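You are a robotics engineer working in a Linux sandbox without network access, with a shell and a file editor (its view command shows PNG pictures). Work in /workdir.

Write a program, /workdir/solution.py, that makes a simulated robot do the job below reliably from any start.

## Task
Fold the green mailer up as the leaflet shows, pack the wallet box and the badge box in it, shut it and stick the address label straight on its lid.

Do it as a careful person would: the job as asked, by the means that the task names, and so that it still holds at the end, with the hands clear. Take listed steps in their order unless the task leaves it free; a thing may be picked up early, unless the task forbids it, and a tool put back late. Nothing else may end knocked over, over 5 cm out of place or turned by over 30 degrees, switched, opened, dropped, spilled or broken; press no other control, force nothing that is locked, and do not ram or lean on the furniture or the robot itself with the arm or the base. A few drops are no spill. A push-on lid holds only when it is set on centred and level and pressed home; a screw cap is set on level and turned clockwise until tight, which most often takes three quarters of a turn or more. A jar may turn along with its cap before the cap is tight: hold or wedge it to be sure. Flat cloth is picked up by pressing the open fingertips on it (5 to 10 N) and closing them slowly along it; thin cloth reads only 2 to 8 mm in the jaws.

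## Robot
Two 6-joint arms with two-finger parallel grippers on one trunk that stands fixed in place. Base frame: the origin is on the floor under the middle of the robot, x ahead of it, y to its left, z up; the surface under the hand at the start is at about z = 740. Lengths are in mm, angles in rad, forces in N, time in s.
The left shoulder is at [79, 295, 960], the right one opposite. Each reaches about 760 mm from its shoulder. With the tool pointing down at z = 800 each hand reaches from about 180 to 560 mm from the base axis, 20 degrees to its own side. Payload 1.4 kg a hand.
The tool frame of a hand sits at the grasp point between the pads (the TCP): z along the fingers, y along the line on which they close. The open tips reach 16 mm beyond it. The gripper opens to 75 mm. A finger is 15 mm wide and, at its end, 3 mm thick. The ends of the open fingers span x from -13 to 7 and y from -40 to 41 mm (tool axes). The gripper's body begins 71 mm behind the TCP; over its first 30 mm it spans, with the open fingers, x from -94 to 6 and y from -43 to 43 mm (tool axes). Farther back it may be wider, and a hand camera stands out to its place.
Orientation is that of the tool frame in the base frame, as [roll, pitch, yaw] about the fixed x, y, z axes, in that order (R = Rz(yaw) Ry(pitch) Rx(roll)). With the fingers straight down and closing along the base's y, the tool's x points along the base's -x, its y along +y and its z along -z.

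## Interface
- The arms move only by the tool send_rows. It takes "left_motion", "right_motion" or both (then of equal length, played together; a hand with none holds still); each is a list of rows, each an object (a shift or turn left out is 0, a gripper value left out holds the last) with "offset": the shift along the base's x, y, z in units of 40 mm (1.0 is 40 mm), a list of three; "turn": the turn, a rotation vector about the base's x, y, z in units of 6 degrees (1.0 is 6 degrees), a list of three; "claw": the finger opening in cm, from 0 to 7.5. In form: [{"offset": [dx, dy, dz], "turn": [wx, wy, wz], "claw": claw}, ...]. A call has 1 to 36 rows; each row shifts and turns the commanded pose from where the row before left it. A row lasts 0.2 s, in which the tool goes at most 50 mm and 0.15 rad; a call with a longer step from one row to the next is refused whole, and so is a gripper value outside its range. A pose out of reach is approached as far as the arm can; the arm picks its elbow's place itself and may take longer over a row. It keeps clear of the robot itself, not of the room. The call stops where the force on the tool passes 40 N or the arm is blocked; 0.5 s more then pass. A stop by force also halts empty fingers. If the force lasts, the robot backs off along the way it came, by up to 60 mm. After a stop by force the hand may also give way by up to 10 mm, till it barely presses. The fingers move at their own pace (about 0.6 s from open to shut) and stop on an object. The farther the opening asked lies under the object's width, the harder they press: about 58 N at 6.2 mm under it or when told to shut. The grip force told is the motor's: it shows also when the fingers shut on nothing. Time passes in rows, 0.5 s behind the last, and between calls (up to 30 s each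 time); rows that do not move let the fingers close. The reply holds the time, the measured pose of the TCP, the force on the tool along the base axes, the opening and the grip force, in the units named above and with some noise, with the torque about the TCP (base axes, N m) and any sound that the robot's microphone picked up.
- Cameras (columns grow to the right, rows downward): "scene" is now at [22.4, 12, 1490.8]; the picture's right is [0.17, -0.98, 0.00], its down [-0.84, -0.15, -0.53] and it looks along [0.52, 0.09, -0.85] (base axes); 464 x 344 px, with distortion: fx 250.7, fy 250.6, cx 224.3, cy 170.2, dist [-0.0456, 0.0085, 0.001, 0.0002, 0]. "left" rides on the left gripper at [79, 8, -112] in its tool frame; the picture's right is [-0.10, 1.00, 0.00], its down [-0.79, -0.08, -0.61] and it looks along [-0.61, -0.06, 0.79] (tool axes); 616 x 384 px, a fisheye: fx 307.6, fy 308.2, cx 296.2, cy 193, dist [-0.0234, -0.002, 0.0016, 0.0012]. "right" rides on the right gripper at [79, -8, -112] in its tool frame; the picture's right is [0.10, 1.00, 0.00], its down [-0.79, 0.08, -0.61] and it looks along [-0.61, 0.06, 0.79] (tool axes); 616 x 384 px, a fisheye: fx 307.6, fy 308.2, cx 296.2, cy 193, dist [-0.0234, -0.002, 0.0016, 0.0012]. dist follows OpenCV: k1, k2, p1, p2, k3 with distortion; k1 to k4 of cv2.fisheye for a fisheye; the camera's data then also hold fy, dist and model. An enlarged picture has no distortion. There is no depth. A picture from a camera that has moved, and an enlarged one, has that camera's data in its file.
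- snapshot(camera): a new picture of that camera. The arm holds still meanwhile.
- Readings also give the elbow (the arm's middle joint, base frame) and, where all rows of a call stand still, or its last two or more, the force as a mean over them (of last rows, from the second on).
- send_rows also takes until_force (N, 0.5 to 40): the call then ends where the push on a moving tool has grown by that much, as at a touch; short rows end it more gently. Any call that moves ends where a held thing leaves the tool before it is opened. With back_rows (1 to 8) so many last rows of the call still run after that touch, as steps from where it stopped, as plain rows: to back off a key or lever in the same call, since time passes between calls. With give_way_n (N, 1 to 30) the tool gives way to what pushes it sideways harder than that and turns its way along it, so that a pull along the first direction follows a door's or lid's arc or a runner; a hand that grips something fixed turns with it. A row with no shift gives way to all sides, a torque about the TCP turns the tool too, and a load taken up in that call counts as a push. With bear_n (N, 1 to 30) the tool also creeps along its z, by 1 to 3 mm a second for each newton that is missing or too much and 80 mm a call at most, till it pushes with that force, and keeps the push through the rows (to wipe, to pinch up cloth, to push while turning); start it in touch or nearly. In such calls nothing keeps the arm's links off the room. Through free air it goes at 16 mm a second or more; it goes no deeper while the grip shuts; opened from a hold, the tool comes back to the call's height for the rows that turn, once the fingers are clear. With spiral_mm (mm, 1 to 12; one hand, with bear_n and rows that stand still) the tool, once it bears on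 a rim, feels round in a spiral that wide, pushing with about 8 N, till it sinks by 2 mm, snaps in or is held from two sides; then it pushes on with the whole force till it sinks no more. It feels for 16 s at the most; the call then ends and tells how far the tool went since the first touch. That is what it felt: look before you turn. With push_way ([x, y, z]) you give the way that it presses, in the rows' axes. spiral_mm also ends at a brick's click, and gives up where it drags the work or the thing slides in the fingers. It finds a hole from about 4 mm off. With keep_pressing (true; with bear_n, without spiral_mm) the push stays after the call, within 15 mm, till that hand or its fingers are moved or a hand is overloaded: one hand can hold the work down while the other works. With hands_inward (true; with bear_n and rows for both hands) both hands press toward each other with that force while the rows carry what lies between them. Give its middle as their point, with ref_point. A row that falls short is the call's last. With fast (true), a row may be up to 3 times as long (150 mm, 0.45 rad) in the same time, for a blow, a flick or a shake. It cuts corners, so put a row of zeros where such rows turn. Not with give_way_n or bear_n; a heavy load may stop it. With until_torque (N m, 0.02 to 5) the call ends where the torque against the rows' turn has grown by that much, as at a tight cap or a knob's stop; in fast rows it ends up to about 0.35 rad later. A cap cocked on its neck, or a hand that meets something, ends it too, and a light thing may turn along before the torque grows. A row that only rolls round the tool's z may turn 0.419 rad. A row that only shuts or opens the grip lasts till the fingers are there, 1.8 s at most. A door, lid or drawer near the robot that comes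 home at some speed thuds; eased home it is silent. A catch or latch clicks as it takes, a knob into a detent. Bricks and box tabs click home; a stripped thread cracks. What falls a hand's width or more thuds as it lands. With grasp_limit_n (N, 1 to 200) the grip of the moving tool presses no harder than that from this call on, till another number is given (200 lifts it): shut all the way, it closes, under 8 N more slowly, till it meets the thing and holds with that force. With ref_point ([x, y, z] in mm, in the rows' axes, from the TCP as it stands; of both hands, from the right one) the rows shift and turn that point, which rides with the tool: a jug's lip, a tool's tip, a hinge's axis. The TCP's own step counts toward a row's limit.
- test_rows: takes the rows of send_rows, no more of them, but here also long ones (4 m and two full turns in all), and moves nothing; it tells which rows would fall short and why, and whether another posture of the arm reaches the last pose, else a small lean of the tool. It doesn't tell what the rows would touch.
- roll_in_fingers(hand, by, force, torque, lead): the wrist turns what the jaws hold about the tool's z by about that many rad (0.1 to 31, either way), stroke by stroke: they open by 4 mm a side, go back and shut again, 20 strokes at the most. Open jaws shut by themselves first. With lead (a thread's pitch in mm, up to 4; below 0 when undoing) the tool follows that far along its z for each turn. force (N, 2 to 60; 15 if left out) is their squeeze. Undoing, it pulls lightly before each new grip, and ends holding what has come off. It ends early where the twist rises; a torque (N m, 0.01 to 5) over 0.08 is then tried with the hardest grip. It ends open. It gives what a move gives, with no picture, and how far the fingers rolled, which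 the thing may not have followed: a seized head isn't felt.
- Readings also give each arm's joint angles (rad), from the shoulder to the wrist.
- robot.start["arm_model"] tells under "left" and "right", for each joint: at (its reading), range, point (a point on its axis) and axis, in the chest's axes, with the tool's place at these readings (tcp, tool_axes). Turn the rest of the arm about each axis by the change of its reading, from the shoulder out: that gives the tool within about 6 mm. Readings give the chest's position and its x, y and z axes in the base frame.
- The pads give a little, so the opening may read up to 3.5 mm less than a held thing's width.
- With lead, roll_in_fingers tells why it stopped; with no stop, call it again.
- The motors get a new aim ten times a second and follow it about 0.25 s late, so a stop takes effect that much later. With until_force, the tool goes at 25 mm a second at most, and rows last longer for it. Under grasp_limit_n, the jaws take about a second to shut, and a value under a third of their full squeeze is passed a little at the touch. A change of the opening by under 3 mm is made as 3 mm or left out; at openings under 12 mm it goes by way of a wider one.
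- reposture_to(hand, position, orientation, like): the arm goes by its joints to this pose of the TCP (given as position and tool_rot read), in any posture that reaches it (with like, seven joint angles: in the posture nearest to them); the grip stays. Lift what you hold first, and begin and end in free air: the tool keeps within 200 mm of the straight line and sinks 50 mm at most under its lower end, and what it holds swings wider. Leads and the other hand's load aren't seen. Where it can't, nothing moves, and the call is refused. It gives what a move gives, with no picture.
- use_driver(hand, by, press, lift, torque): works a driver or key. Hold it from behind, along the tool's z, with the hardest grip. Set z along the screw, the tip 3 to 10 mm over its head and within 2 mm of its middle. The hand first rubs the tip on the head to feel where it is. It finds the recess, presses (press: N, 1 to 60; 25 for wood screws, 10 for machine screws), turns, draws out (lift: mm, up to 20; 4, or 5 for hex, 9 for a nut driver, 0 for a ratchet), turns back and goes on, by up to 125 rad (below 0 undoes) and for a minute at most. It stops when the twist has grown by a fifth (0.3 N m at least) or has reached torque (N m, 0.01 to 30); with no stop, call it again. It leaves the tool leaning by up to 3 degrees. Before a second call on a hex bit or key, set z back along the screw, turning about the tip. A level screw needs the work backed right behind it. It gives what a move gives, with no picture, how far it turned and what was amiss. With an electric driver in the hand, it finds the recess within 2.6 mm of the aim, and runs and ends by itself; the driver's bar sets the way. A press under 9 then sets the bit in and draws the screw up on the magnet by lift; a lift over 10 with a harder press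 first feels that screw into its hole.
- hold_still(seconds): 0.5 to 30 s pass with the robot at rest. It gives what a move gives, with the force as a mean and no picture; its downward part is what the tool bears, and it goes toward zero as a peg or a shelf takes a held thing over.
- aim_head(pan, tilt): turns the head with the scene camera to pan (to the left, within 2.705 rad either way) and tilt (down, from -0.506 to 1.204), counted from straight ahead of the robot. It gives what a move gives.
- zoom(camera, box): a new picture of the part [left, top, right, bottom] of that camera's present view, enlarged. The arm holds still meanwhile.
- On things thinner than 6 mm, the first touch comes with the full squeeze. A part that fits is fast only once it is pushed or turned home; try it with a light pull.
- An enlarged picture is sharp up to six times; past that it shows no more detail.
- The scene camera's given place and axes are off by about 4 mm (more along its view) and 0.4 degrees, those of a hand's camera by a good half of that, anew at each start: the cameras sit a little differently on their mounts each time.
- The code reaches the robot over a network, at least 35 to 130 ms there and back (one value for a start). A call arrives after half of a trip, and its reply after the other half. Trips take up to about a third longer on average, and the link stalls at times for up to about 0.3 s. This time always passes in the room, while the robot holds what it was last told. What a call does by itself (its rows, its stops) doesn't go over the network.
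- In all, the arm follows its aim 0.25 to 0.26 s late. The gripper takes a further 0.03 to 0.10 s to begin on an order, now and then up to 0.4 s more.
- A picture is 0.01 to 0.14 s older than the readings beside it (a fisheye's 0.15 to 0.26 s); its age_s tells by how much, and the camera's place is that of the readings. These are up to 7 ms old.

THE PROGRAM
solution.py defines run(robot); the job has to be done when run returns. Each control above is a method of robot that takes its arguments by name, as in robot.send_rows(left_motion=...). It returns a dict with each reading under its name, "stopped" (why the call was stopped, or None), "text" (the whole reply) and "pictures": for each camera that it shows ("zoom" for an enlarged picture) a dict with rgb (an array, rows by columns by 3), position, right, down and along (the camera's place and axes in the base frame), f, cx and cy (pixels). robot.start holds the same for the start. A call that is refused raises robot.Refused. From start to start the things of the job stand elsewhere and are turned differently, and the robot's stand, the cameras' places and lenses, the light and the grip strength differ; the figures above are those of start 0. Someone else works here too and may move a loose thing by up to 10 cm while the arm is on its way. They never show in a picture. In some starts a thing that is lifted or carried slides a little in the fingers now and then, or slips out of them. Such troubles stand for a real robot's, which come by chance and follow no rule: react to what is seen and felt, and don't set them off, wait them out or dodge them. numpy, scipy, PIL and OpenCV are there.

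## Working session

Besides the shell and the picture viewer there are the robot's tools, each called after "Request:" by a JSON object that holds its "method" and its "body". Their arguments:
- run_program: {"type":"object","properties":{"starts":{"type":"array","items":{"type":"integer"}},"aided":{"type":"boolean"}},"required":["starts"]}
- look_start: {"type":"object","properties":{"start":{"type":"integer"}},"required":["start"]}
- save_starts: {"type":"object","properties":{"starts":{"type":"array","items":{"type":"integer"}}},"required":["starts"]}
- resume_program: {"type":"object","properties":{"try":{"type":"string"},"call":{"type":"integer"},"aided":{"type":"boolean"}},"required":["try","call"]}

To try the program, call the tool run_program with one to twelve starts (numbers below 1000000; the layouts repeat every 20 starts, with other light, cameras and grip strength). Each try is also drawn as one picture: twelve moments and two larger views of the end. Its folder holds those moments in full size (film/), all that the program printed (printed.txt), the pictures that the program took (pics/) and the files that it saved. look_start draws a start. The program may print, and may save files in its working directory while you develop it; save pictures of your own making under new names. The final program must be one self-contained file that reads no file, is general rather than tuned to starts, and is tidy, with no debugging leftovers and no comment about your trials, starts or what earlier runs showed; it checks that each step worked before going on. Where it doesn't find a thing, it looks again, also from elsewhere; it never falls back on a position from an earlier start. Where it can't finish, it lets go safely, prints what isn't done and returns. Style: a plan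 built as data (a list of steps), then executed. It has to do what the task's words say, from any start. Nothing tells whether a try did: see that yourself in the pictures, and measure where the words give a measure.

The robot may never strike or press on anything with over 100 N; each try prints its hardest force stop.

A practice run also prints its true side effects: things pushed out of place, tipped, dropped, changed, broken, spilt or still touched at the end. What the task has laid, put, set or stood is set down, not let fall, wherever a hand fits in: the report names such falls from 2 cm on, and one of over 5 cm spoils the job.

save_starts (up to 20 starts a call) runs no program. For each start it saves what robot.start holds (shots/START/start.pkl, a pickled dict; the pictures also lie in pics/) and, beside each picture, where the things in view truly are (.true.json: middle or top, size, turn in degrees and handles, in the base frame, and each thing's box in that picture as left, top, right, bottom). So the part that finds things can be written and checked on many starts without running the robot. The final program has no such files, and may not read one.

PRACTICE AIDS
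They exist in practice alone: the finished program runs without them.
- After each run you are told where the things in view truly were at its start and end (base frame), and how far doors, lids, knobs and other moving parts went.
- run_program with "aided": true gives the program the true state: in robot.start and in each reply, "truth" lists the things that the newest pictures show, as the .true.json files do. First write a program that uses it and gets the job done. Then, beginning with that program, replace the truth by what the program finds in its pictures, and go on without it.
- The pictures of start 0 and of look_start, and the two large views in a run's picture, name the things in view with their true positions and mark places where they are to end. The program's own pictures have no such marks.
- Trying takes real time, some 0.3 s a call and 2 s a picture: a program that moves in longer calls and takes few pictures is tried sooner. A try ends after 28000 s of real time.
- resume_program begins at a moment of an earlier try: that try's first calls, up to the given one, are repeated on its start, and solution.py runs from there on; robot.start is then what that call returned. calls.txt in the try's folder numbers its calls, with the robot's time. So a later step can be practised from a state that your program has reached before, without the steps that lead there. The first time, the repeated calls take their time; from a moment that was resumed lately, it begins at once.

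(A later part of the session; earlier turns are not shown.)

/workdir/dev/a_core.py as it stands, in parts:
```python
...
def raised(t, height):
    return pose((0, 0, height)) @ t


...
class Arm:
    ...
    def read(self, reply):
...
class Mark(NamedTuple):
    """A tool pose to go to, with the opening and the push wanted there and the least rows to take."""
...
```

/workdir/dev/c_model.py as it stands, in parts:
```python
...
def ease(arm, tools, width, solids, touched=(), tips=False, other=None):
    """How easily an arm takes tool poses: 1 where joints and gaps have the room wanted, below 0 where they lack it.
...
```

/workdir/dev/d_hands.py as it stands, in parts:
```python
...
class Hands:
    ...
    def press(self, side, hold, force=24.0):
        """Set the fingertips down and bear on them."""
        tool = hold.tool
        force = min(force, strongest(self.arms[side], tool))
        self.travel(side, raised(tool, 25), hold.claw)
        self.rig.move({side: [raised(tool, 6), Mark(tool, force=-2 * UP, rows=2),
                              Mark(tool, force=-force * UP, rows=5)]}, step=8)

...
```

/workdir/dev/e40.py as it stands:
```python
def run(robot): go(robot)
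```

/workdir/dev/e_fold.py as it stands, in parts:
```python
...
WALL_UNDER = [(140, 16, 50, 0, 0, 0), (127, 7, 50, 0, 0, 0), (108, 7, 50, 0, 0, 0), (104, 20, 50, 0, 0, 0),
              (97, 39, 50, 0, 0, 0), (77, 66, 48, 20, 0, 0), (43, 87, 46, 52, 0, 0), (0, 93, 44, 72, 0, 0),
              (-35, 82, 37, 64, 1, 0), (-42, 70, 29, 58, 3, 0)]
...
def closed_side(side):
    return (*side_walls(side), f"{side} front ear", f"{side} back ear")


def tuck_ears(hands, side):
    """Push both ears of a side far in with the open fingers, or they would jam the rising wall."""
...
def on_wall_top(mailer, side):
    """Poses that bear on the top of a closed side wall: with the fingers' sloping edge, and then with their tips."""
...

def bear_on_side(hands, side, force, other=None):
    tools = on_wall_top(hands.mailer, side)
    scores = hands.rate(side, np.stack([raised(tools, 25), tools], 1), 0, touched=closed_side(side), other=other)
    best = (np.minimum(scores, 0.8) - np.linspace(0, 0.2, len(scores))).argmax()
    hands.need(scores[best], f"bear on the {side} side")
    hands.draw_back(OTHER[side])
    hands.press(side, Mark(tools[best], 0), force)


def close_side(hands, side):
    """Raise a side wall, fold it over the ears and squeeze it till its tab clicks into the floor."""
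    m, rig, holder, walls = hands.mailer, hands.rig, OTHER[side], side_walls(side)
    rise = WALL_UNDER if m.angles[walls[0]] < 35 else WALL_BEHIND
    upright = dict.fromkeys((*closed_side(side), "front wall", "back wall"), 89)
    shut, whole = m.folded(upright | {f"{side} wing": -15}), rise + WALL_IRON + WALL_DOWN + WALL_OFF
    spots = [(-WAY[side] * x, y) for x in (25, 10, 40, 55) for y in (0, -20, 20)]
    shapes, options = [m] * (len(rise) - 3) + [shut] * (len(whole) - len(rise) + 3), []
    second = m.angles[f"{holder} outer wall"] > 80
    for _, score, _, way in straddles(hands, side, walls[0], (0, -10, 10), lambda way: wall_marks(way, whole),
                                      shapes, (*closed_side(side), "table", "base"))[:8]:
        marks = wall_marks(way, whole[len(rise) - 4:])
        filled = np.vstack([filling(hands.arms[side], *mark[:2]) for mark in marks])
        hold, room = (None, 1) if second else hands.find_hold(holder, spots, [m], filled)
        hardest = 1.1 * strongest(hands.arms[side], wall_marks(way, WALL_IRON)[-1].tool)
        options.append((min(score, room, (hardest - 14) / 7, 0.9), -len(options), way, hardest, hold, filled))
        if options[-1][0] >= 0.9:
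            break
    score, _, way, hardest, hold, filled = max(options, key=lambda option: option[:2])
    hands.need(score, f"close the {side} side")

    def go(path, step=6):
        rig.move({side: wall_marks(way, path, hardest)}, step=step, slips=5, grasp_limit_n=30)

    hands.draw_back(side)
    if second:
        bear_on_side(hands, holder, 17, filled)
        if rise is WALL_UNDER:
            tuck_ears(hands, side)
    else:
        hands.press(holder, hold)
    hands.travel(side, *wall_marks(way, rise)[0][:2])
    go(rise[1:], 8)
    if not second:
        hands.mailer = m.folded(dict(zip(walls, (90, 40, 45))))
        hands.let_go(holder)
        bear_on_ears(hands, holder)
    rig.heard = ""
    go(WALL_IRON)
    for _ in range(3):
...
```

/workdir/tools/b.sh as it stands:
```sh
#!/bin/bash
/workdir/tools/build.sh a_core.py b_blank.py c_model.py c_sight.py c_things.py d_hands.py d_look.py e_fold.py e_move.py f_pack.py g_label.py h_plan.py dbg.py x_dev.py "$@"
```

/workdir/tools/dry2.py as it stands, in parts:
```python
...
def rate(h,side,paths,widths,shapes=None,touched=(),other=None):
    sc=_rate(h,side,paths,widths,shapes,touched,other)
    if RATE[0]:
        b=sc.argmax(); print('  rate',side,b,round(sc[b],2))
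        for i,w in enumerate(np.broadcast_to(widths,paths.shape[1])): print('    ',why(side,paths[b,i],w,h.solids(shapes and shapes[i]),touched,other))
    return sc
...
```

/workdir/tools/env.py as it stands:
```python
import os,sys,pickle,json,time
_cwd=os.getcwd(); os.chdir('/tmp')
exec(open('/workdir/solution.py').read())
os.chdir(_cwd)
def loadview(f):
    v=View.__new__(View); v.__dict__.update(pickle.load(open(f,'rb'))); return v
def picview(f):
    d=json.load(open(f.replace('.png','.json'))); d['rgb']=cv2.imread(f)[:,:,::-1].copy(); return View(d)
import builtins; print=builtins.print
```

```bash
cd /workdir && cat dev/a_core.py
```

```text
import copy
import re
from itertools import product
from typing import NamedTuple

import numpy as np
import cv2
from scipy.sparse.csgraph import dijkstra
from scipy.spatial.distance import cdist
from scipy.spatial.transform import Rotation

SIDES = ("left", "right")
TABLE = 740.0
UP = np.array([0.0, 0.0, 1.0])
TIP = np.array([1.5, 0.0, 16.0])


class Trouble(Exception):
    """A step could not be done or did not work."""


# ---------------------------------------------------------------- poses

def unit(v):
    v = np.asarray(v, float)
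    return v / np.linalg.norm(v, axis=-1, keepdims=True)


def spin(axis, angle):
    """Rotation matrices about a unit axis (rad)."""
    x, y, z = axis
    k, angle = np.array([[0, -z, y], [z, 0, -x], [-y, x, 0]]), np.asarray(angle)[..., None, None]
    return np.eye(3) + np.sin(angle) * k + (1 - np.cos(angle)) * (k @ k)


def turn(axis, degrees):
    return spin(unit(axis), np.radians(degrees))


def from_vector(v):
    size = np.linalg.norm(v)
    return spin(np.asarray(v) / size, size) if size > 1e-12 else np.eye(3)


def to_vector(rot):
    return cv2.Rodrigues(np.ascontiguousarray(rot))[0].ravel() if np.trace(rot) < 2.9 else \
        np.array([rot[2, 1] - rot[1, 2], rot[0, 2] - rot[2, 0], rot[1, 0] - rot[0, 1]]) \
        * (0.5 + (3 - np.trace(rot)) / 12)


def pose(place=(0, 0, 0), rot=np.eye(3)):
    t = np.zeros(np.broadcast_shapes(np.shape(place)[:-1], np.shape(rot)[:-2]) + (4, 4))
    t[..., :3, :3], t[..., :3, 3], t[..., 3, 3] = rot, place, 1
    return t


def holding(rot, own, place):
    """The poses with these rotations that put a point of their own at a place."""
    return pose(place - (rot @ np.asarray(own, float)[..., None])[..., 0], rot)


def about(point, axis, degrees):
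    """The motion that turns about a line."""
    return holding(turn(axis, degrees), point, point)


def flat(x, y, yaw, z=TABLE):
    return pose((x, y, z), turn(UP, yaw))


def yaw_of(t):
    return np.degrees(np.arctan2(t[1, 0], t[0, 0]))


def wrap(degrees, period=360.0):
    return (degrees + period / 2) % period - period / 2


def inv(t):
    return holding(np.swapaxes(t[..., :3, :3], -1, -2), t[..., :3, 3], 0)


def carry(t, points):
    points = np.asarray(points, float)
    shift = t[..., :3, 3] if points.ndim == 1 or t.ndim == 2 else t[..., None, :3, 3]
    return points @ np.swapaxes(t[..., :3, :3], -1, -2) + shift


def gap(a, b):
    """Shift and turn that take pose a to pose b."""
    return np.r_[b[:3, 3] - a[:3, 3], to_vector(b[:3, :3] @ a[:3, :3].T)]


def nudged(t, d):
    return pose(t[:3, 3] + d[:3], from_vector(d[3:]) @ t[:3, :3])


def pointing(along=-UP, face=(-1, 0, 0)):
    """Tool rotations from the way the fingers point and the way the camera side faces."""
    z = unit(along)
    x = unit(face - (face * z).sum(-1, keepdims=True) * z)
    return np.stack(np.broadcast_arrays(x, np.cross(z, x), z), -1)


def hand(tip, along=-UP, face=(-1, 0, 0)):
    return holding(pointing(along, face), TIP, tip)


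def raised(t, height):
    return pose((0, 0, height)) @ t


# ---------------------------------------------------------------- one arm

class Arm:
    """Kinematics of one arm, with what is known of its joint errors and friction."""

    JOINTS = [0, 1, 3, 4, 5, 6]
    LINKS, CRANK, WRIST = (20.0, 264.0, 252.14, 74.1), np.radians(13.77), np.array([-44.0, 0.0, -166.3])
    STIFFNESS = np.array([80, 80, 80, 10, 10, 10]) * 1000.0
    PLAY = np.radians([0.23, 0.13, 0.14, 0.15, 0.16, 0.27])
    DROOP = np.radians([0, 0, 0, 0.28, 0.12, 0.08])
    # The errors: joint offsets (6), the foot's shift and turn (6), the camera mount's (6), the amount of play.
    USUAL = np.r_[np.zeros(18), 1.0]
    SPREAD = np.r_[np.radians([0.8, 0.8, 0.8, 2.5, 1.5, 3]), 4, 4, 2.5, np.radians([0.45, 0.45, 0.01]),
                   [1.0] * 3, np.radians([0.15] * 3), 0.35]

    def __init__(self, start, side):
        model, chest = start["arm_model"][side], np.array(start["chest position"])
        self.side = side
        self.sign = 1 if side == "left" else -1
        self.zero = np.array(model["at"])[self.JOINTS]
        self.limits = np.array(model["range"])[self.JOINTS]
        self.points = np.array(model["point"])[self.JOINTS] + chest
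        self.axes = np.array([unit(a) for a in np.array(model["axis"])[self.JOINTS]])
        self.home = pose(model["tcp"] + chest, Rotation.from_matrix(np.transpose(model["tool_axes"])).as_matrix())
        joints = self.chain(np.zeros(6))[1]
        self.shoulder = np.r_[joints[0, :2], joints[1, 2]]
        self.errors = self.USUAL.copy()
        self.lag = np.radians([[0.35, 0.85, 0.75, 0.8, 0.65, 0.4]] * 2)
        self.way = np.zeros(6)
        self.command, self.adrift = None, False
        self.read(start)
        self.restart()
        self.mount = inv(self.reading) @ View(start["pictures"][side]).pose

    def read(self, reply):
        rot = Rotation.from_euler("xyz", reply[self.side + "_tool_rot"]).as_matrix()
        self.reading = pose(reply[self.side + "_position"], rot)
        self.q = self.solve(self.reading)[0]
        self.command = self.reading if self.command is None else self.command
        self.wound = self.solve(self.command)[0] - self.q
        self.slack = np.tanh(self.wound / (0.6 * self.lag.mean(0)))
        self.width = reply[self.side + "_width"]
        self.posture = list(reply[self.side + "_joint angles"])
        self.felt = np.array(reply[self.side + "_contact_force"])

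    def chain(self, q):
        """The tool's pose, and a point and the direction of each joint's axis."""
        rot, shift = np.eye(3), np.zeros(3)
        points, axes = np.empty((6, 3)), np.empty((6, 3))
        for i in range(6):
            points[i], axes[i] = rot @ self.points[i] + shift, rot @ self.axes[i]
            rot = rot @ spin(self.axes[i], q[i] - self.zero[i])
            shift = points[i] - rot @ self.points[i]
        return pose(shift, rot) @ self.home, points, axes

    def solve(self, target):
        """Joint angles for tool poses, and how far (rad) they stay from their ends."""
        x, z = target[..., :3, 0], target[..., :3, 2]
        wrist = carry(target, self.WRIST) - self.shoulder
        heading = np.arctan2(wrist[..., 1], wrist[..., 0])
        out = np.stack([np.cos(heading), np.sin(heading), 0 * heading], -1)
        pitch = np.arctan2((z * out).sum(-1), z[..., 2]) % (2 * np.pi)
        swing = np.arccos(np.clip(self.sign * (z * np.cross(out, UP)).sum(-1), -1, 1))
        under = np.cos(pitch)[..., None] * out - np.sin(pitch)[..., None] * UP
        roll = np.arctan2(self.sign * (x * np.cross(under, z)).sum(-1), (x * under).sum(-1))
        offset, upper, fore, last = self.LINKS
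        r = np.hypot(wrist[..., 0], wrist[..., 1]) - offset - last * np.sin(pitch)
        h = wrist[..., 2] - last * np.cos(pitch)
        bend = np.arccos(np.clip((r * r + h * h - upper**2 - fore**2) / (2 * upper * fore), -1, 1))
        lean = np.arctan2(r, h) - np.arctan2(fore * np.sin(bend), upper + fore * np.cos(bend))
        q = np.stack([-self.sign * heading, lean, bend + self.CRANK, pitch - lean - bend - self.CRANK, swing, roll], -1)
        return q, np.minimum(np.minimum(q - self.limits[:, 0], self.limits[:, 1] - q).min(-1), bend - 0.3)

    def forward(self, q):
        """Tool poses for joint angles, and the places of shoulder, elbow, knuckle, wrist and wrist motor."""
        out = np.stack([np.cos(q[..., 0]), -self.sign * np.sin(q[..., 0]), 0 * q[..., 0]], -1)

        def link(pitch):
            return np.sin(pitch)[..., None] * out + np.cos(pitch)[..., None] * UP

        pitch, swing, roll = q[..., 1:4].sum(-1), q[..., 4:5], self.sign * q[..., 5:6]
        under = link(pitch + np.pi / 2)
        steps = [out, link(q[..., 1]), link(q[..., 1] + q[..., 2] - self.CRANK), link(pitch), under]
        joints = self.shoulder + np.cumsum(np.stack(steps, -2) * np.r_[self.LINKS, -55][:, None], -2)
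        z = np.sin(swing) * link(pitch) + self.sign * np.cos(swing) * np.cross(out, UP)
        rot = pointing(z, np.cos(roll) * under + np.sin(roll) * np.cross(under, z))
        return holding(rot, self.WRIST, joints[..., 3, :]), joints

    def weight(self, q):
        """Rough gravity torque on each joint (N m)."""
        tool, points, axes = self.chain(q)
        masses = np.array([1.3, 1.0, 0.45, 0.4, 0.7])[:, None]
        middles = np.vstack([(points[1:4] + points[2:5]) / 2, points[5], carry(tool, (-35, 0, -95))])
        levers = [((middles[max(j - 1, 0):] - points[j]) * masses[max(j - 1, 0):]).sum(0) for j in range(6)]
        return (axes * np.cross(levers, (0, 0, -0.00981))).sum(1)

    def true_joints(self, q, slack, errors):
        return q + errors[:6] + self.DROOP * np.tanh(self.weight(q) / 0.1) - errors[18] * self.PLAY * slack

    def foot(self, errors):
        """The motion from where the arm is said to be mounted to where it is."""
        return nudged(pose(self.points[0]), errors[6:12]) @ pose(-self.points[0])

    def true_tool(self, q, slack, errors):
        return self.foot(errors) @ self.chain(self.true_joints(q, slack, errors))[0]

    def tool(self):
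        """Where the tool truly is."""
        return self.true_tool(self.q, self.slack, self.errors)

    def tip(self):
        return carry(self.tool(), TIP)

    def lens(self, errors=None):
        """The camera's pose in the tool frame."""
        return nudged(self.mount, (self.errors if errors is None else errors)[12:18])

    def miss(self):
        """From where the fingertips are to where they are wanted."""
        return carry(self.aim, TIP) - self.tip()

    def push(self):
        """The force that the fingertips exert, from how far the joints are wound up."""
        wound = self.wound - np.clip(self.wound, -self.lag[0], self.lag[1]) * 0.9
        tool, points, axes = self.chain(self.q)
        levers = np.cross(axes, carry(tool, TIP) - points)
        return np.linalg.lstsq(levers / self.STIFFNESS[:, None], wound, rcond=None)[0]

    def row(self, target, force):
        """The row that takes the tool to a true pose, allowing for friction, play and a wanted push."""
        q, room = self.solve(inv(self.foot(self.errors)) @ target)
        if room < -0.25:
            raise Trouble(f"the {self.side} hand can't reach {np.round(target[:3, 3])}")
        self.way = np.clip(self.way + (q - self.aim_q) / np.radians(0.15), -1, 1)
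        self.aim, self.aim_q, self.wanted = target, q, force
        wind = self.way * np.where(self.way > 0, self.lag[1], self.lag[0]) + self.load
        tool, points, axes = self.chain(q)
        wind += np.cross(axes, carry(tool, TIP) - points) @ force / self.STIFFNESS
        motors = 2 * q - self.true_joints(q, np.tanh(wind / (0.6 * self.lag.mean(0))), self.errors) + wind
        motors = np.clip(motors, self.limits[:, 0] + 0.02, self.limits[:, 1] - 0.02)
        step = gap(self.command, self.chain(motors)[0])
        step /= max(1, np.linalg.norm(step[:3]) / 49, np.linalg.norm(step[3:]) / 0.148)
        self.command = nudged(self.command, step)
        return {"offset": (step[:3] / 40).tolist(), "turn": (np.degrees(step[3:]) / 6).tolist()}

    def learn_friction(self):
        """After a move through free air: note how far each joint trails."""
        trail = self.wound - self.load
        for j in np.flatnonzero(np.abs(self.way) == 1):
            k = int(self.way[j] > 0)
            self.lag[k, j] += 0.3 * (np.clip(trail[j] * self.way[j], 0, 0.03) - self.lag[k, j])

    def restart(self):
        """Plan on from where the tool is."""
        self.aim_q = self.true_joints(self.q, self.slack, self.errors)
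        self.aim = self.tool()
        self.load, self.wanted, self.claw = np.zeros(6), np.zeros(3), self.width


# ---------------------------------------------------------------- pictures

class View:
    """A picture with its camera."""

    def __init__(self, picture):
        self.rgb = np.asarray(picture["rgb"])
        axes = np.column_stack([picture["right"], picture["down"], picture["along"]])
        self.pose = pose(picture["position"], Rotation.from_matrix(axes).as_matrix())
        self.focal = np.array([picture["f"], picture.get("fy", picture["f"])], float)
        self.centre = np.array([picture["cx"], picture["cy"]], float)
        self.model, self.dist = picture.get("model"), picture.get("dist")
        self.hidden = np.zeros(self.rgb.shape[:2], np.uint8)

    def project(self, points, camera=None):
        q = carry(inv(self.pose if camera is None else camera), points)
        d = self.dist
        if self.model == "fisheye":
            r = np.hypot(q[..., 0], q[..., 1]) + 1e-9
            t = np.minimum(np.arctan2(r, q[..., 2]), 1.6)
            xy = q[..., :2] * (t * (1 + d[0] * t**2 + d[1] * t**4 + d[2] * t**6 + d[3] * t**8) / r)[..., None]
        else:
            xy = q[..., :2] / np.maximum(q[..., 2:], 1.0)
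            if self.model == "radial":
                x, y = xy[..., 0], xy[..., 1]
                r2 = x * x + y * y
                k = 1 + d[0] * r2 + d[1] * r2**2 + d[4] * r2**3
                xy = np.stack([x * k + 2 * d[2] * x * y + d[3] * (r2 + 2 * x * x),
                               y * k + d[2] * (r2 + 2 * y * y) + 2 * d[3] * x * y], -1)
        return xy * self.focal + self.centre

    def colours(self, blur=0.7):
        """The picture as floats, with what the hands hide blanked out."""
        image = cv2.GaussianBlur(self.rgb.astype(np.float32), (0, 0), blur)
        image[self.hidden > 0] = np.nan
        return image

    def from_above(self, frame, xs, ys, z=0.0):
        """The picture laid out on a plane of a frame; rows follow ys and columns xs."""
        x, y = np.meshgrid(xs, ys)
        return sample(self.colours(), self.project(carry(frame, np.stack([x, y, 0 * x + z], -1))))


def sample(image, at):
    at = np.clip(at, -9, 9999).astype(np.float32)
    return cv2.remap(image, at[..., 0], at[..., 1], cv2.INTER_LINEAR,
                     borderMode=cv2.BORDER_CONSTANT, borderValue=(np.nan,) * 4)


def greenness(image):
    return (image[..., 1] - image[..., 0]) / (image.sum(-1) + 30)


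# ---------------------------------------------------------------- both arms

class Mark(NamedTuple):
    """A tool pose to go to, with the opening and the push wanted there and the least rows to take."""
    tool: np.ndarray
    claw: float = None
    force: tuple = (0, 0, 0)
    rows: int = 1
    gradual: bool = False


class Rig:
    """Moves the arms along true poses and takes pictures."""

    def __init__(self, robot):
        self.robot = robot
        self.arms = {side: Arm(robot.start, side) for side in SIDES}
        self.heard = ""
        self.head_error, self.pan = np.eye(4), None

    def note(self, reply):
        for arm in self.arms.values():
            if arm.side + "_position" in reply:
                arm.read(reply)
        self.heard += "".join(line for line in reply["text"].lower().splitlines() if "click" in line)
        return reply

    def move(self, paths, step=30.0, slips=0, **options):
        """Take each named hand through its marks, at most step mm a row; the hands reach their marks together.

        A call ends where something slides out of the jaws; so many slips are part of the move, which then goes on."""
        paths = {side: [mark if isinstance(mark, Mark) else Mark(mark) for mark in path]
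                 for side, path in paths.items()}
        rows, states, heading_for = {side: [] for side in paths}, {side: [] for side in paths}, []
        for index, marks in enumerate(zip(*paths.values())):
            legs = [(self.arms[side], mark) for side, mark in zip(paths, marks)]
            shifts = [gap(arm.aim @ pose(TIP), mark.tool @ pose(TIP)) for arm, mark in legs]
            count = max(max(np.linalg.norm(d[:3]) / step, np.linalg.norm(d[3:]) / min(0.11, step / 150), mark.rows)
                        for d, (_, mark) in zip(shifts, legs))
            shares = np.linspace(0, 1, int(np.ceil(count)) + 1)[1:]
            heading_for += [index] * len(shares)
            for d, (arm, mark) in zip(shifts, legs):
                tip, force, claw = arm.aim @ pose(TIP), arm.wanted, arm.claw
                for share in shares:
                    row = arm.row(nudged(tip, d * share) @ pose(-TIP), force + (mark.force - force) * share)
                    if mark.claw is not None:
                        arm.claw = claw + (mark.claw - claw) * (share if mark.gradual else 1)
                        row["claw"] = arm.claw / 10
                    rows[arm.side].append(row)
                    states[arm.side].append((arm.command, arm.aim, arm.aim_q, arm.wanted))
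        for first in range(0, len(heading_for), 36):
            motions = {side + "_motion": rows[side][first:first + 36] for side in rows}
            reply = self.note(self.robot.send_rows(**motions, **options))
            short = re.search(r"out of reach.*?row (\d+).*", reply["text"])
            if short and not reply["stopped"]:
                for side in paths:
                    arm = self.arms[side]
                    arm.command, arm.aim, arm.aim_q, arm.wanted = states[side][first + int(short[1]) - 1]
                    arm.adrift = True
                    arm.read(reply)
                raise Trouble("a move went " + short[0])
            if reply["stopped"]:
                holds = {side: Mark(arm.aim, force=arm.wanted, rows=4) for side, arm in self.arms.items()}
                for arm in self.arms.values():
                    arm.command, arm.adrift = arm.reading, True
                    arm.read(reply)
                    arm.restart()
                slip = re.search(r"row (\d+).*left the tool", reply["stopped"])
                if not (slip and slips):
                    raise Trouble("a move was " + reply["stopped"])
                rest = {side: path[heading_for[first + int(slip[1]) - 1]:] for side, path in paths.items()}
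                count = len(next(iter(rest.values())))
                return self.move({side: [hold] * count for side, hold in holds.items()} | rest, step, slips - 1, **options)

    def follow(self, paths, step=9.0, every_way=False, **options):
        """Push through marks against a load, harder or softer than they say as a hand trails or leads."""
        more = {side: np.zeros(3) for side in paths}
        for marks in zip(*paths.values()):
            ways = [np.asarray(mark.force) / (np.linalg.norm(mark.force) + 1e-9) for mark in marks]
            heeded = [np.eye(3) if every_way else np.outer(way, way) for way in ways]
            for _ in range(4):
                self.move({side: [mark._replace(force=mark.force + heed @ more[side])]
                           for side, mark, heed in zip(paths, marks, heeded)}, step, **options)
                trails = [heed @ self.arms[side].miss() for side, heed in zip(paths, heeded)]
                for side, heed, trail in zip(paths, heeded, trails):
                    more[side] = heed @ more[side] + 0.13 * trail
                    more[side] /= max(1, np.linalg.norm(more[side]) / 4)
                if max(np.linalg.norm(trail) if every_way else trail @ way for trail, way in zip(trails, ways)) < 4:
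                    break

    def anchor(self, side):
        """In free air: a stop leaves the commanded pose unknown, so name one."""
        arm = self.arms[side]
        try:
            reply = self.robot.reposture_to(
                hand=side, position=arm.reading[:3, 3].tolist(), like=arm.posture,
                orientation=Rotation.from_matrix(arm.reading[:3, :3]).as_euler("xyz").tolist())
        except self.robot.Refused:
            return
        arm.command, arm.adrift = arm.reading, False
        self.note(reply)
        arm.restart()

    def wait(self, seconds):
        self.note(self.robot.hold_still(seconds=seconds))

    def settle(self, side, within=1.2, tries=3):
        """In free air: bring the fingertips closer to their aim."""
        arm = self.arms[side]
        for _ in range(tries):
            if np.linalg.norm(arm.miss()) < within:
                break
            short = arm.aim_q - arm.true_joints(arm.q, arm.slack, arm.errors)
            turn_back = (np.abs(short) > np.radians(0.12)) & (short * arm.way <= 0)
            arm.way[turn_back] = np.sign(short[turn_back]) * 0.8
            arm.load = np.where(turn_back, 0, arm.load + short * (short * arm.way > 0))
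            self.move({side: [arm.aim]})

    def aim_head(self, pan):
        if pan != self.pan:
            self.note(self.robot.aim_head(pan=pan, tilt=1.05))
            self.pan = pan

    def look(self, camera):
        view = View(self.note(self.robot.snapshot(camera=camera))["pictures"][camera])
        view.camera, view.told = camera, view.pose
        if camera == "scene":
            view.pose, self.scene = view.pose @ self.head_error, view
        else:
            view.pose = self.arms[camera].tool() @ self.arms[camera].lens()
        return view

    def zoom(self, view, points, margin=6):
        """An enlarged picture of the part of a view that holds the points."""
        at, size = view.project(points), np.array(view.rgb.shape[1::-1], float)
        low, high = at.min(0) - margin, at.max(0) + margin
        half = size * np.clip(((high - low) / size).max(), 1 / 6, 1) / 2
        middle = np.clip((low + high) / 2, half, size - half)
        reply = self.robot.zoom(camera=view.camera, box=np.r_[middle - half, middle + half].tolist())
        close = View(reply["pictures"]["zoom"])
        close.pose = view.pose @ inv(view.told) @ close.pose
        return close
```

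```bash
cd /workdir && cat dev/c_model.py dev/c_sight.py; cat tools/dry2.py
```

```text
# ---------------------------------------------------------------- the mailer in space

def mailer_panels():
    """Each panel's parent, outline on the flat blank, and a point on and the way across its crease."""
    def box(x0, x1, y0, y1):
        return [(x0, y0), (x1, y0), (x1, y1), (x0, y1)]

    panels = {
        "base": (None, box(-83.1, 83.1, -51.5, 51.5), (0, 0), (0, 1)),
        "front wall": ("base", box(-80, 80, -110.3, -51.5), (0, -51.5), (0, -1)),
        "back wall": ("base", box(-80, 80, 51.5, 111), (0, 51.5), (0, 1)),
        "lid": ("back wall", box(-72, 72, 111, 210.5), (0, 111), (0, 1)),
        "flap": ("lid", [(-67.5, 210.5), (67.5, 210.5), (67.5, 248), (61, 258), (50, 262), (-50, 262), (-61, 258),
                         (-67.5, 248)], (0, 210.5), (0, 1))}
    ear = [(79.8, 54.5), (127.3, 55.5), (127.3, 92.7), (102.5, 107), (79.8, 108.4)]
    right_half = {
        "front ear": ("front wall", [(x, -y) for x, y in ear[::-1]], (79.8, -80)),
        "back ear": ("back wall", ear, (79.8, 80)),
        "outer wall": ("base", box(83.1, 142.3, -52.7, 52.7), (83.1, 0)),
        "wall top": ("outer wall", box(142.3, 149.1, -50, 50), (142.3, 0)),
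        "inner wall": ("wall top", [(149.1, -48.5), (206, -45.7), (206, 45.7), (149.1, 48.5)], (149.1, 0)),
        "wing": ("lid", [(71.5, 113), (86, 116), (100, 126), (121.7, 155), (121.7, 185.3), (71.5, 203)], (71.5, 160))}
    for side, way in (("left", -1), ("right", 1)):
        for name, (parent, outline, (x, y)) in right_half.items():
            panels[f"{side} {name}"] = (parent if parent in panels else f"{side} {parent}",
                                        [(way * a, b) for a, b in outline[::way]], (way * x, y), (way, 0))
    return {name: (parent, np.array(outline, float), np.array([*at, CARD / 2]), np.array([*out, 0.0]))
            for name, (parent, outline, at, out) in panels.items()}


PANELS = mailer_panels()
WAY = {"left": -1, "right": 1}


class Solid:
    """A convex outline with a thickness: from low to high along the z of its frame."""

    def __init__(self, name, frame, outline, low, high):
        self.name, self.frame, self.outline, self.low, self.high = name, frame, np.array(outline, float), low, high
        edges = np.roll(self.outline, -1, 0) - self.outline
        normals = np.c_[unit(edges[:, ::-1] * (1, -1)), np.zeros(len(edges))]
        planes = np.vstack([normals, UP]) @ frame[:3, :3].T
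        offsets = np.r_[(normals[:, :2] * self.outline).sum(1), (low + high) / 2] + planes @ frame[:3, 3]
        self.planes, self.offsets = planes.astype(np.float32), offsets.astype(np.float32)[:, None]

    def corners(self):
        return carry(self.frame, [(x, y, z) for z in (self.low, self.high) for x, y in self.outline])

    def distance(self, points):
        """How far points lie outside it (roughly, near its corners)."""
        d = self.planes @ np.reshape(points, (-1, 3)).T - self.offsets
        aside, over = d[:-1].max(0), np.abs(d[-1]) - (self.high - self.low) / 2
        outside = np.sqrt(np.maximum(aside, 0) ** 2 + np.maximum(over, 0) ** 2)
        return (outside + np.minimum(np.maximum(aside, over), 0)).reshape(np.shape(points)[:-1])


def block(name, frame, size, low=0.0):
    x, y = size[0] / 2, size[1] / 2
    return Solid(name, frame, [(-x, -y), (x, -y), (x, y), (-x, y)], low, size[2])


class Mailer:
    """Where the mailer lies and how far (degrees) each crease is folded."""

    def __init__(self, place, angles=None):
        self.place, self.angles = place, {name: 0.0 for name in PANELS} | (angles or {})
        self.frames = {None: place}
        for name, (parent, _, at, out) in PANELS.items():
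            self.frames[name] = self.frames[parent] @ about(at, np.cross(out, UP), self.angles[name])

    def folded(self, angles):
        return Mailer(self.place, self.angles | angles)

    def moved(self, place):
        return Mailer(place, self.angles)

    def at(self, panel, x, y, z=CARD / 2):
        """Where a point of the flat blank is now."""
        return carry(self.frames[panel], (x, y, z))

    def way(self, direction, panel="base"):
        return np.asarray(direction, float) @ self.frames[panel][:3, :3].T

    def solids(self):
        return [Solid(name, self.frames[name], outline, 0, CARD) for name, (_, outline, _, _) in PANELS.items()]


# ---------------------------------------------------------------- keeping clear

def hand_balls():
    """Balls (x, y, z, radius) in the tool frame that fill one shut finger, and those that fill the rest of a hand."""
    finger = []
    for z in (15, 8, 0, -9, -20, -32, -45):
        radius = np.interp(z, (-45, -5, 16), (11, 3, 1.25))
        low, high = np.interp(z, (-45, -20, 16), (-70, -38, -4)) + 1.4 * radius, 7 - radius
        finger += [(x, radius, z, radius) for x in np.linspace(low, high, int((high - low) / 14) + 2)]
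    body = [(x, y, -72, 17) for x in (-9, -44, -78) for y in (-28, 0, 28)]
    body += [(-44, 0, -105, 31), (-44, 0, -135, 31), (-44, 0, -166, 36), (8, 0, -122, 10), (32, 0, -122, 10),
             (56, 0, -122, 10), (84, 0, -121, 22)]
    return np.array(finger), np.array(body, float)


FINGER, BODY = hand_balls()
FINGERS = 2 * len(FINGER)
ARM_RADII = np.array([35, 40, 36, 36, 38, 48, 42, 42])
RADII = np.r_[FINGER[:, 3], FINGER[:, 3], BODY[:, 3], ARM_RADII]
# The gap wanted around each ball: small near the fingertips, which are meant to touch things.
WANTED = np.r_[np.tile(0.2 * np.linalg.norm(FINGER[:, :3] - TIP, axis=1), 2).clip(0, 10),
               [12] * len(BODY), [15] * len(ARM_RADII)]
# Toward the other arm the robot wants more room around each wrist motor.
SHY = RADII + 22 * (np.arange(len(RADII)) == FINGERS + len(BODY))
TOP = block("table", pose(), (4000, 4000, TABLE))
ROBOT = [block("robot", pose((0, 0, 0)), (312, 860, 905))] + \
        [block("robot", pose((60, y, 0)), (90, 90, 1000), low=880) for y in (-300, 300)]
COARSE = np.r_[0:FINGERS:3, FINGERS:len(RADII)]
AMPLE = 1.5


def balls(arm, tools, width):
    """The middles of the balls that fill an arm, for tool poses and an opening."""
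    own = np.vstack([(FINGER[:, :3] + (0, width / 2, 0)) * (1, way, 1) for way in (1, -1)] + [BODY[:, :3]])
    root, elbow, knuckle, _, motor = np.moveaxis(arm.forward(arm.solve(tools)[0])[1], -2, 0)
    links = [motor] + [knuckle + (elbow - knuckle) * t for t in np.linspace(0, 1, 5)]
    links += [elbow + (root - elbow) * t for t in (0.3, 0.6)]
    return np.concatenate([carry(tools, own), np.stack(links, -2)], -2)


def filling(arm, tools, width=0.0):
    """Balls (x, y, z, radius) that fill an arm in all of some poses."""
    points = balls(arm, tools, width)[..., COARSE, :].reshape(-1, 3)
    return np.c_[points, np.resize(SHY[COARSE], len(points))]


def ease(arm, tools, width, solids, touched=(), tips=False, other=None):
    """How easily an arm takes tool poses: 1 where joints and gaps have the room wanted, below 0 where they lack it.

    The fingers may meet the solids named in touched, and with tips their ends may meet anything.
    other is the other arm's filling."""
    shape, tools = tools.shape[:-2], tools.reshape(-1, 4, 4)
    score = np.minimum(arm.solve(tools)[1] / 0.2, AMPLE)
    left = np.flatnonzero(score > -0.5)
    points = np.swapaxes(balls(arm, tools[left], width), 0, 1).astype(np.float32)
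    wanted = WANTED if tips else np.maximum(WANTED, 10)
    for solid in [TOP, *ROBOT, *solids]:
        counted = wanted > 1.5
        counted[:FINGERS] &= solid.name not in touched
        counted[-2:] &= solid.name != "robot"
        gaps = solid.distance(points[counted]) - RADII[counted, None]
        found = (gaps / (20 if solid.name == "robot" else wanted[counted, None])).min(0)
        score[left] = np.minimum(score[left], found)
        if tips and (found < -0.5).any():
            left, points = left[found > -0.5], points[:, found > -0.5]
    for ball in COARSE if other is not None and len(left) else ():
        low, high = points[ball].min(0), points[ball].max(0)
        near = other[np.linalg.norm(other[:, :3] - other[:, :3].clip(low, high), axis=1) < other[:, 3] + SHY[ball] + 32]
        if len(near):
            apart = (cdist(near[:, :3], points[ball]) - near[:, 3:]).min(0)
            score[left] = np.minimum(score[left], (apart - SHY[ball] - 8) / 16)
    return score.reshape(shape)


def strongest(arm, tool):
    """The hardest downward push at a pose: the arm is aimed beyond it, neither too far nor into the robot."""
    q = arm.solve(tool)[0]
    _, points, axes = arm.chain(q)
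    levers = np.cross(axes, carry(tool, TIP) - points)
    wind = -levers[:, 2] / arm.STIFFNESS
    forces = np.linspace(0, min(112 / np.linalg.norm(wind @ levers), 0.38 / np.linalg.norm(wind @ axes)), 12)
    aims = arm.forward(q + forces[:, None] * wind)[0]
    return forces[(ROBOT[0].distance(balls(arm, aims, 0)) - RADII)[:, :-2].min(1) > 8].max(initial=2)


def all_rotations(steepest=80):
    """Tool rotations, evenly spread, that lean from straight down by at most so many degrees."""
    rots = []
    for lean in range(0, steepest + 1, 10):
        for heading in np.linspace(0, 360, max(1, round(30 * np.sin(np.radians(lean)))), endpoint=False):
            rots += list(turn(UP, heading) @ turn((0, 1, 0), lean) @ turn(UP, np.arange(0, 360, 20) - heading)
                         @ pointing())
    return np.array(rots)


def thread(scores, rots, step=25):
    """The best chain of rotations, one for each row of scores, with no turn over step degrees between two rows."""
    usable = np.flatnonzero(scores.max(0) > min(0, scores.max(1).min() - 0.1))
    scores, flat_rots = scores[:, usable], rots[usable].reshape(-1, 9).astype(np.float32)
    turns = np.degrees(np.arccos(np.clip((flat_rots @ flat_rots.T - 1) / 2, -1, 1)))
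    turns = np.where(turns > step, 1e4, turns * 0.004)
    costs, trail = np.exp(-3 * scores.clip(-2)), []
    total = costs[0]
    for cost in costs[1:]:
        options = total[:, None] + turns
        trail.append(options.argmin(0))
        total = options.min(0) + cost
    chain = [total.argmin()]
    for back in trail[::-1]:
        chain.insert(0, back[chain[0]])
    return usable[chain], scores[np.arange(len(chain)), chain].min()


# ---------------------------------------------------------------- seeing how the mailer is folded

HINGES = list(PANELS)[1:]


def panel_faces(name):
    """The faces of a panel, anticlockwise from outside, and whether each is green: cut edges are brown."""
    outline = PANELS[name][1]
    creases = [(at[:2], out[:2]) for other, (parent, _, at, out) in PANELS.items() if parent and name in (other, parent)]
    faces = [([(*p, CARD) for p in outline], 1), ([(*p, 0) for p in outline[::-1]], 1)]
    for a, b in zip(outline, np.roll(outline, -1, 0)):
        creased = any(abs((a - at) @ out) + abs((b - at) @ out) < 3 for at, out in creases)
        faces.append(([(*a, 0), (*b, 0), (*b, CARD), (*a, CARD)], int(creased)))
    return [(list(PANELS).index(name), corners + corners[-1:] * (8 - len(corners)), green) for corners, green in faces]


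OWNERS, CORNERS, GREEN = map(np.array, zip(*[face for name in PANELS for face in panel_faces(name)]))


def ramp(value, low, high):
    return np.clip((value - low) / (high - low), 0, 1).astype(np.float32)


class Tints:
    """For each pixel, how surely it shows green card, something yellow, dark or white, or the wooden table."""

    def __init__(self, view):
        image, self.known = cv2.GaussianBlur(view.rgb.astype(np.float32), (0, 0), 0.5), view.hidden == 0
        total = image.sum(-1) + 15
        lead = (image[..., 1] - image[..., ::2].max(-1)) / total
        full = np.median(lead[lead > 0.04]) if (lead > 0.04).any() else 0.12
        self.green = ramp(lead / max(full, 0.08), 0.1, 0.7)
        warm = (lead < 0.01) & (image[..., 0] - image[..., 2] > 0.045 * total) & (total > 200)
        ratio = (image + 5) / ((np.median(image[warm], 0) if warm.any() else np.array([180, 160, 125])) + 5)
        cool, light = np.log(ratio[..., 2] / ratio[..., 0]), ratio.mean(-1)
        self.yellow = ramp(-cool, 0.35, 0.65) * ramp(light, 0.25, 0.4)
        self.dark = ramp(light, 0.8, 0.45) * ramp(cool - np.minimum(light - 0.4, 0), 0.05, 0.2) * (1 - self.green)
        self.white = ramp(light, 0.7, 0.95) * ramp(cool, 0.12, 0.24) * (1 - self.green)
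        self.wood = np.clip(1 - self.green - self.yellow - self.dark - self.white, 0, 1) * ramp(light, 0.25, 0.4)

    def votes(self, tint):
        """For each pixel: 1 for the tint, -1 for card or table, 0 for what is hidden or may be print."""
        return (getattr(self, tint) - self.wood - self.green * (tint != "green")) * self.known


def closed(mask, size):
    return cv2.morphologyEx(mask, cv2.MORPH_CLOSE, cv2.getStructuringElement(cv2.MORPH_ELLIPSE, (size, size)))


def opened(mask, size):
    return 1 - closed(1 - mask, size)


def draw(view, mailer):
    """Where an enlarged picture would show the mailer's green."""
    frames = inv(view.pose) @ np.array([mailer.frames[name] for name in PANELS])
    corners = carry(frames[OWNERS], CORNERS)
    normals = np.cross(corners[:, 1] - corners[:, 0], corners[:, 2] - corners[:, 1])
    offsets = (normals * corners[:, 0]).sum(1)
    at = corners[..., :2] / corners[..., 2:] * view.focal + view.centre
    size = view.rgb.shape[1::-1]
    low, high = np.clip(at.min(1), 0, size).astype(int), np.clip(at.max(1) + 2, 0, size).astype(int)
    u, v = [((np.arange(n) - c) / f).astype(np.float32) for n, c, f in zip(size, view.centre, view.focal)]
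    nearness, green = np.zeros((2, *size[::-1]), np.float32)
    for i in np.flatnonzero((offsets < 0) & (high > low).all(1)):
        (left, top), (right, bottom) = low[i], high[i]
        inside = np.zeros((bottom - top, right - left), np.uint8)
        cv2.fillConvexPoly(inside, np.round((at[i] - low[i]) * 16).astype(np.int32), 1, shift=4)
        a, b, c = (normals[i] / offsets[i]).tolist()
        near = np.minimum(a * u[left:right] + (b * v[top:bottom, None] + c), 1 / corners[i, :, 2].min(), dtype=np.float32)
        shown = (inside > 0) & (near > nearness[top:bottom, left:right])
        np.copyto(nearness[top:bottom, left:right], near, where=shown)
        np.copyto(green[top:bottom, left:right], GREEN[i], where=shown)
    return green


class Fit:
    """Matches the mailer's model to an enlarged picture. A state is x, y, yaw and the angle of each crease."""

    STEPS = np.r_[0.6, 0.6, 0.25, [0.5 if name in ("back wall", "lid") else 1.0 for name in HINGES]]

    def __init__(self, view, expected, unsure, latched):
        tints = Tints(view)
        others = closed(opened(np.clip(2 * (tints.yellow + tints.dark + tints.white), 0, 1), 5), 15)
        self.view, self.seen, self.bare = view, tints.green, 1 - cv2.dilate(others, np.ones((3, 3)))
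        self.expected = np.r_[expected.place[:2, 3], yaw_of(expected.place), [expected.angles[name] for name in HINGES]]
        self.spread = np.r_[200, 200, 60, [50 if name in unsure else 4 for name in HINGES]]
        self.loose = [3 + i for i, name in enumerate(HINGES) if name not in latched]
        # The outside of the lid is printed, so only its outline counts once it shows.
        self.grain = 15 if expected.angles["lid"] > 45 else 1
        self.seen = closed(self.seen, self.grain)

    def drawn(self, state):
        green = draw(self.view, self.mailer(state))
        return closed(green, self.grain) if self.grain > 1 else green

    @staticmethod
    def mailer(state):
        return Mailer(flat(*state[:3]), dict(zip(HINGES, state[3:])))

    def misfit(self, state, blur):
        wrong = cv2.GaussianBlur((self.drawn(state) - self.seen) * self.bare, (0, 0), blur)
        every = max(1, int(blur))
        return wrong[::every, ::every].ravel() * every * 0.45

    def cost(self, state):
        wrong = self.misfit(state, 1.0)
        return wrong @ wrong + 8 * np.log1p(((state - self.expected) / self.spread) ** 2 / 8).sum()

    def refine(self, state, free, blurs):
        state = state.copy()
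        for blur in blurs:
            probes = np.diag(self.STEPS * blur)[free]
            jac = np.array([(self.misfit(state + d, blur) - self.misfit(state - d, blur)) / (2 * d.sum()) for d in probes])
            for _ in range(3):
                off = ((state - self.expected) / self.spread)[free]
                pull = 1 / (1 + off**2 / 8) / self.spread[free] ** 2
                change = np.linalg.solve(jac @ jac.T + np.diag(pull + 0.1 / probes.sum(1) ** 2),
                                         -jac @ self.misfit(state, blur) - pull * off * self.spread[free])
                state[free] += change
                state[3:] = state[3:].clip(-5, 145)
        return state

    def sweep(self, state, index):
        """The best state that differs from this one in a single crease."""
        angles = np.r_[state[index], np.arange(0, 125, 3.0)]
        return min((np.r_[state[:index], angle, state[index + 1:]] for angle in angles), key=self.cost)

    def best(self, shifts):
        """How badly the best state fits, and its mailer; shifts (x, y and rad) tell where to begin."""
        place, unsure = [0, 1, 2], [i for i in self.loose if self.spread[i] > 10]
        guesses = [self.expected + np.r_[x, y, np.degrees(yaw), np.zeros(len(HINGES))] for x, y, yaw in shifts]
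        state = min((self.refine(guess, place, (12, 6, 3)) for guess in guesses), key=self.cost)
        for swept in (unsure, unsure, self.loose):
            for index in swept:
                state = self.sweep(state, index)
            state = min(state, self.refine(state, place + self.loose, (3, 1.5)), key=self.cost)
        drawn = self.drawn(state)
        wrong = cv2.GaussianBlur((drawn - self.seen) * self.bare, (0, 0), 1.5) * cv2.dilate(drawn, np.ones((13, 13)))
        return (wrong**2).sum() / ((drawn * self.bare).sum() + 1), self.mailer(state)
# rehearsals without a robot: python3 tools/dry2.py 'code'
exec(open('/workdir/tools/env.py').read())
st=pickle.load(open(f'/workdir/shots/14/start.pkl','rb'))
class R:
    start=st; calls=0
rig=Rig(R()); rig.scene=None
def H(x,y,yaw=-90,ang={},things={}):
    h=Hands(rig,Mailer(flat(x,y,yaw),ang)); h.near=190; h.left=600; h.things=dict(things)
    for s,a in rig.arms.items(): a.aim=h.home(s); a.width=0; a.wanted=np.zeros(3)
    return h
def why(side,tool,width,solids,touched=(),other=None):
    a=rig.arms[side]; q,room=a.solve(tool); p=balls(a,tool,width); out=[(room/0.2,'J%d'%(np.minimum(q-a.limits[:,0],a.limits[:,1]-q).argmin()+1))]
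    for so in [TOP,*ROBOT,*solids]:
        c=WANTED>1.5; c[:FINGERS]&=so.name not in touched; c[-2:]&=so.name!='robot'
        g=np.where(c,(so.distance(p)-RADII)/(20 if so.name=='robot' else WANTED+1e-9),9); out.append((g.min(),f'{so.name}#{g.argmin()-FINGERS}'))
    if other is not None: out.append((((cdist(other[:,:3],p[COARSE])-other[:,3:]-SHY[COARSE]).min()-8)/16,'other'))
    z=tool[:3,2]
    return f'lean{np.degrees(np.arccos(-z[2])):.0f} az{np.degrees(np.arctan2(-z[0],z[1])):.0f} '+' '.join(f'{n}:{v:.2f}' for v,n in sorted(out)[:2])
RATE=[False]; VERB=[False]
_rate=Hands.rate
def rate(h,side,paths,widths,shapes=None,touched=(),other=None):
    sc=_rate(h,side,paths,widths,shapes,touched,other)
    if RATE[0]:
        b=sc.argmax(); print('  rate',side,b,round(sc[b],2))
        for i,w in enumerate(np.broadcast_to(widths,paths.shape[1])): print('    ',why(side,paths[b,i],w,h.solids(shapes and shapes[i]),touched,other))
    return sc
Hands.rate=rate
_nd=Hands.need
def nd(h,s,w):
    if VERB[0]: print('   need',w,round(float(s),2))
    _nd(h,s,w)
Hands.need=nd
import builtins; print=builtins.print
STEPS={s.what:s for g in make_plan() for s in g}
EARS=[f"{s} {e} ear" for s in SIDES for e in ('front','back')]
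def closed_(s): return dict.fromkeys(side_walls(s)+['front wall','back wall',f'{s} front ear',f'{s} back ear'],89)
AFTER={'crease the front wall':{'front wall':23},'crease the left wing':{'left wing':21},'stand the back wall up':{'back wall':77,'left wing':10},
 'stand the front wall up':{'front wall':82,'left front ear':10},**{f'fold the {e} in':{e:77} for e in EARS},
 **{f'crease the {s} inner wall':{f'{s} inner wall':16} for s in SIDES},**{f'close the {s} side':closed_(s) for s in SIDES},
 'fold the flap':{'flap':87},'fold the left wing':{'left wing':87},'fold the right wing':{'right wing':87},'lower the lid':{'lid':73,'flap':100},'press the lid home':{'lid':90,'flap':89}}
def state(what):
    ang={}; floor=CARD
    for w in STEPS:
        if w==what: break
        ang|=AFTER.get(w,{}); floor+=18*w.startswith('pack')
    return ang,(WALL if ang.get('lid',0)>80 else floor)
def room(what,x,y,yaw,things={},extra={},label=None):
    ang,fl=state(what); h=H(x,y,yaw,ang|extra,things); h.floor=fl; h.label=label
    return Rehearsal(h,h.mailer.place).room_for(*STEPS[what].act)
def chart(what,xs=(300,335,370,405,440),ys=(-30,15,60),yaws=(-105,-90,-75),**k):
    t=time.time(); print(what)
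    for y in ys: print(f' y{y:4d} ',' | '.join(' '.join(f'{max(-9,min(9,int(10*room(what,x,y,yaw,**k)))):2d}' for x in xs) for yaw in yaws))
    print(f'   {(time.time()-t)/len(xs)/len(ys)/len(yaws):.1f}s each')
LAY=[l.split() for l in """433 -249 -88 420 78 -69 583 266 429 450
452 -255 -61 314 115 -77 412 325 558 371
243 -499 -51 255 -146 -81 357 123 496 209
512 -269 -122 290 157 -114 346 336 511 352
368 -330 -119 284 62 -70 232 290 345 283
329 -351 -79 334 62 -57 323 293 627 306
499 -291 -106 367 -3 -54 578 182 296 269
529 -138 -94 311 195 -82 584 301 470 484
551 -137 -67 450 162 -56 477 414 601 297
446 -307 -52 286 32 -118 440 195 556 253
536 -343 -79 395 98 -80 462 361 577 192
551 -385 -122 314 54 -83 418 272 516 305
628 -310 -73 448 3 -117 444 290 615 301
316 -344 -80 303 -37 -111 372 220 234 401
511 -311 -75 406 57 -88 450 349 563 351
389 -404 -69 342 -30 -109 243 250 469 300
406 -373 -111 437 49 -114 462 264 647 156
489 -280 -124 338 -30 -52 487 214 380 363
407 -346 -126 297 59 -92 376 331 503 321
399 -271 -119 259 60 -118 283 255 442 365""".split('\n')]
LAY=np.array(LAY,float)
def feeder(n):
    L=flat(*LAY[n,:3],815); return L,block('feeder',L@pose((0,40,-75)),FEEDER)
exec(sys.argv[1])
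```

```bash
cd /workdir && python3 - <<'E'
p='dev/e_fold.py'; s=open(p).read()
a=s.index('def bear_on_side'); b=s.index('def close_side')
s=s[:a]+'''def wall_hold(hands, side, other):
    """The best pose in which to bear on a closed side wall, and its ease."""
    tools = on_wall_top(hands.mailer, side)
    scores = hands.rate(side, np.stack([raised(tools, 25), tools], 1), 0, touched=closed_side(side), other=other)
    best = (np.minimum(scores, 0.8) - np.linspace(0, 0.2, len(scores))).argmax()
    return Mark(tools[best], 0), scores[best]


'''+s[b:]
s=s.replace("hold, room = (None, 1) if second else hands.find_hold","hold, room = wall_hold(hands, holder, filled) if second else hands.find_hold")
s=s.replace("-len(options), way, hardest, hold, filled))","-len(options), way, hardest, hold))").replace("score, _, way, hardest, hold, filled = max","score, _, way, hardest, hold = max")
s=s.replace('''    if second:
        bear_on_side(hands, holder, 17, filled)
        if rise is WALL_UNDER:
            tuck_ears(hands, side)
    else:
        hands.press(holder, hold)
''','''    hands.press(holder, hold, 17 if second else 24)
    if second and rise is WALL_UNDER:
        tuck_ears(hands, side)
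''')
open(p,'w').write(s)
E
tools/b.sh e40.py; time python3 tools/dry2.py "
chart('close the left side',xs=(335,370,405,440),ys=(-40,15,70),yaws=(-110,-100,-90,-80,-70))
chart('close the right side',xs=(335,370,405,440),ys=(-40,15,70),yaws=(-110,-100,-90,-80,-70))"
```

```text
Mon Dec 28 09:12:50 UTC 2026
close the left side
 y -40  -5 -6 -7 -6 |  0  3  4  5 | -4  0  3  3 | -4 -3 -3 -2 | -3 -3 -4 -4
 y  15  -3 -4 -5 -6 | -6 -6 -4 -2 | -4  4  7  7 | -4 -3  0  1 | -6 -4 -3 -3
 y  70  -6 -3 -4 -5 | -5 -6 -7 -7 | -2 -2  0  1 | -4  0  4  6 | -6 -3 -3 -1
   3.8s each
close the right side
 y -40  -6 -3 -4 -3 | -4 -2  0  3 | -4  0  2  4 | -3  0  0  0 |  0  0  0  0
 y  15  -4 -3 -3 -3 | -3 -3 -2  0 | -4  2  5  5 | -3  0  0  1 |  0  0  0  0
 y  70  -3 -3 -5 -7 | -3 -4 -3 -3 | -4  0  0  1 |  1  6  5  4 |  0  0  0  0
   0.3s each
real	4m4.811s
user	7m33.249s
sys	0m0.302s
```

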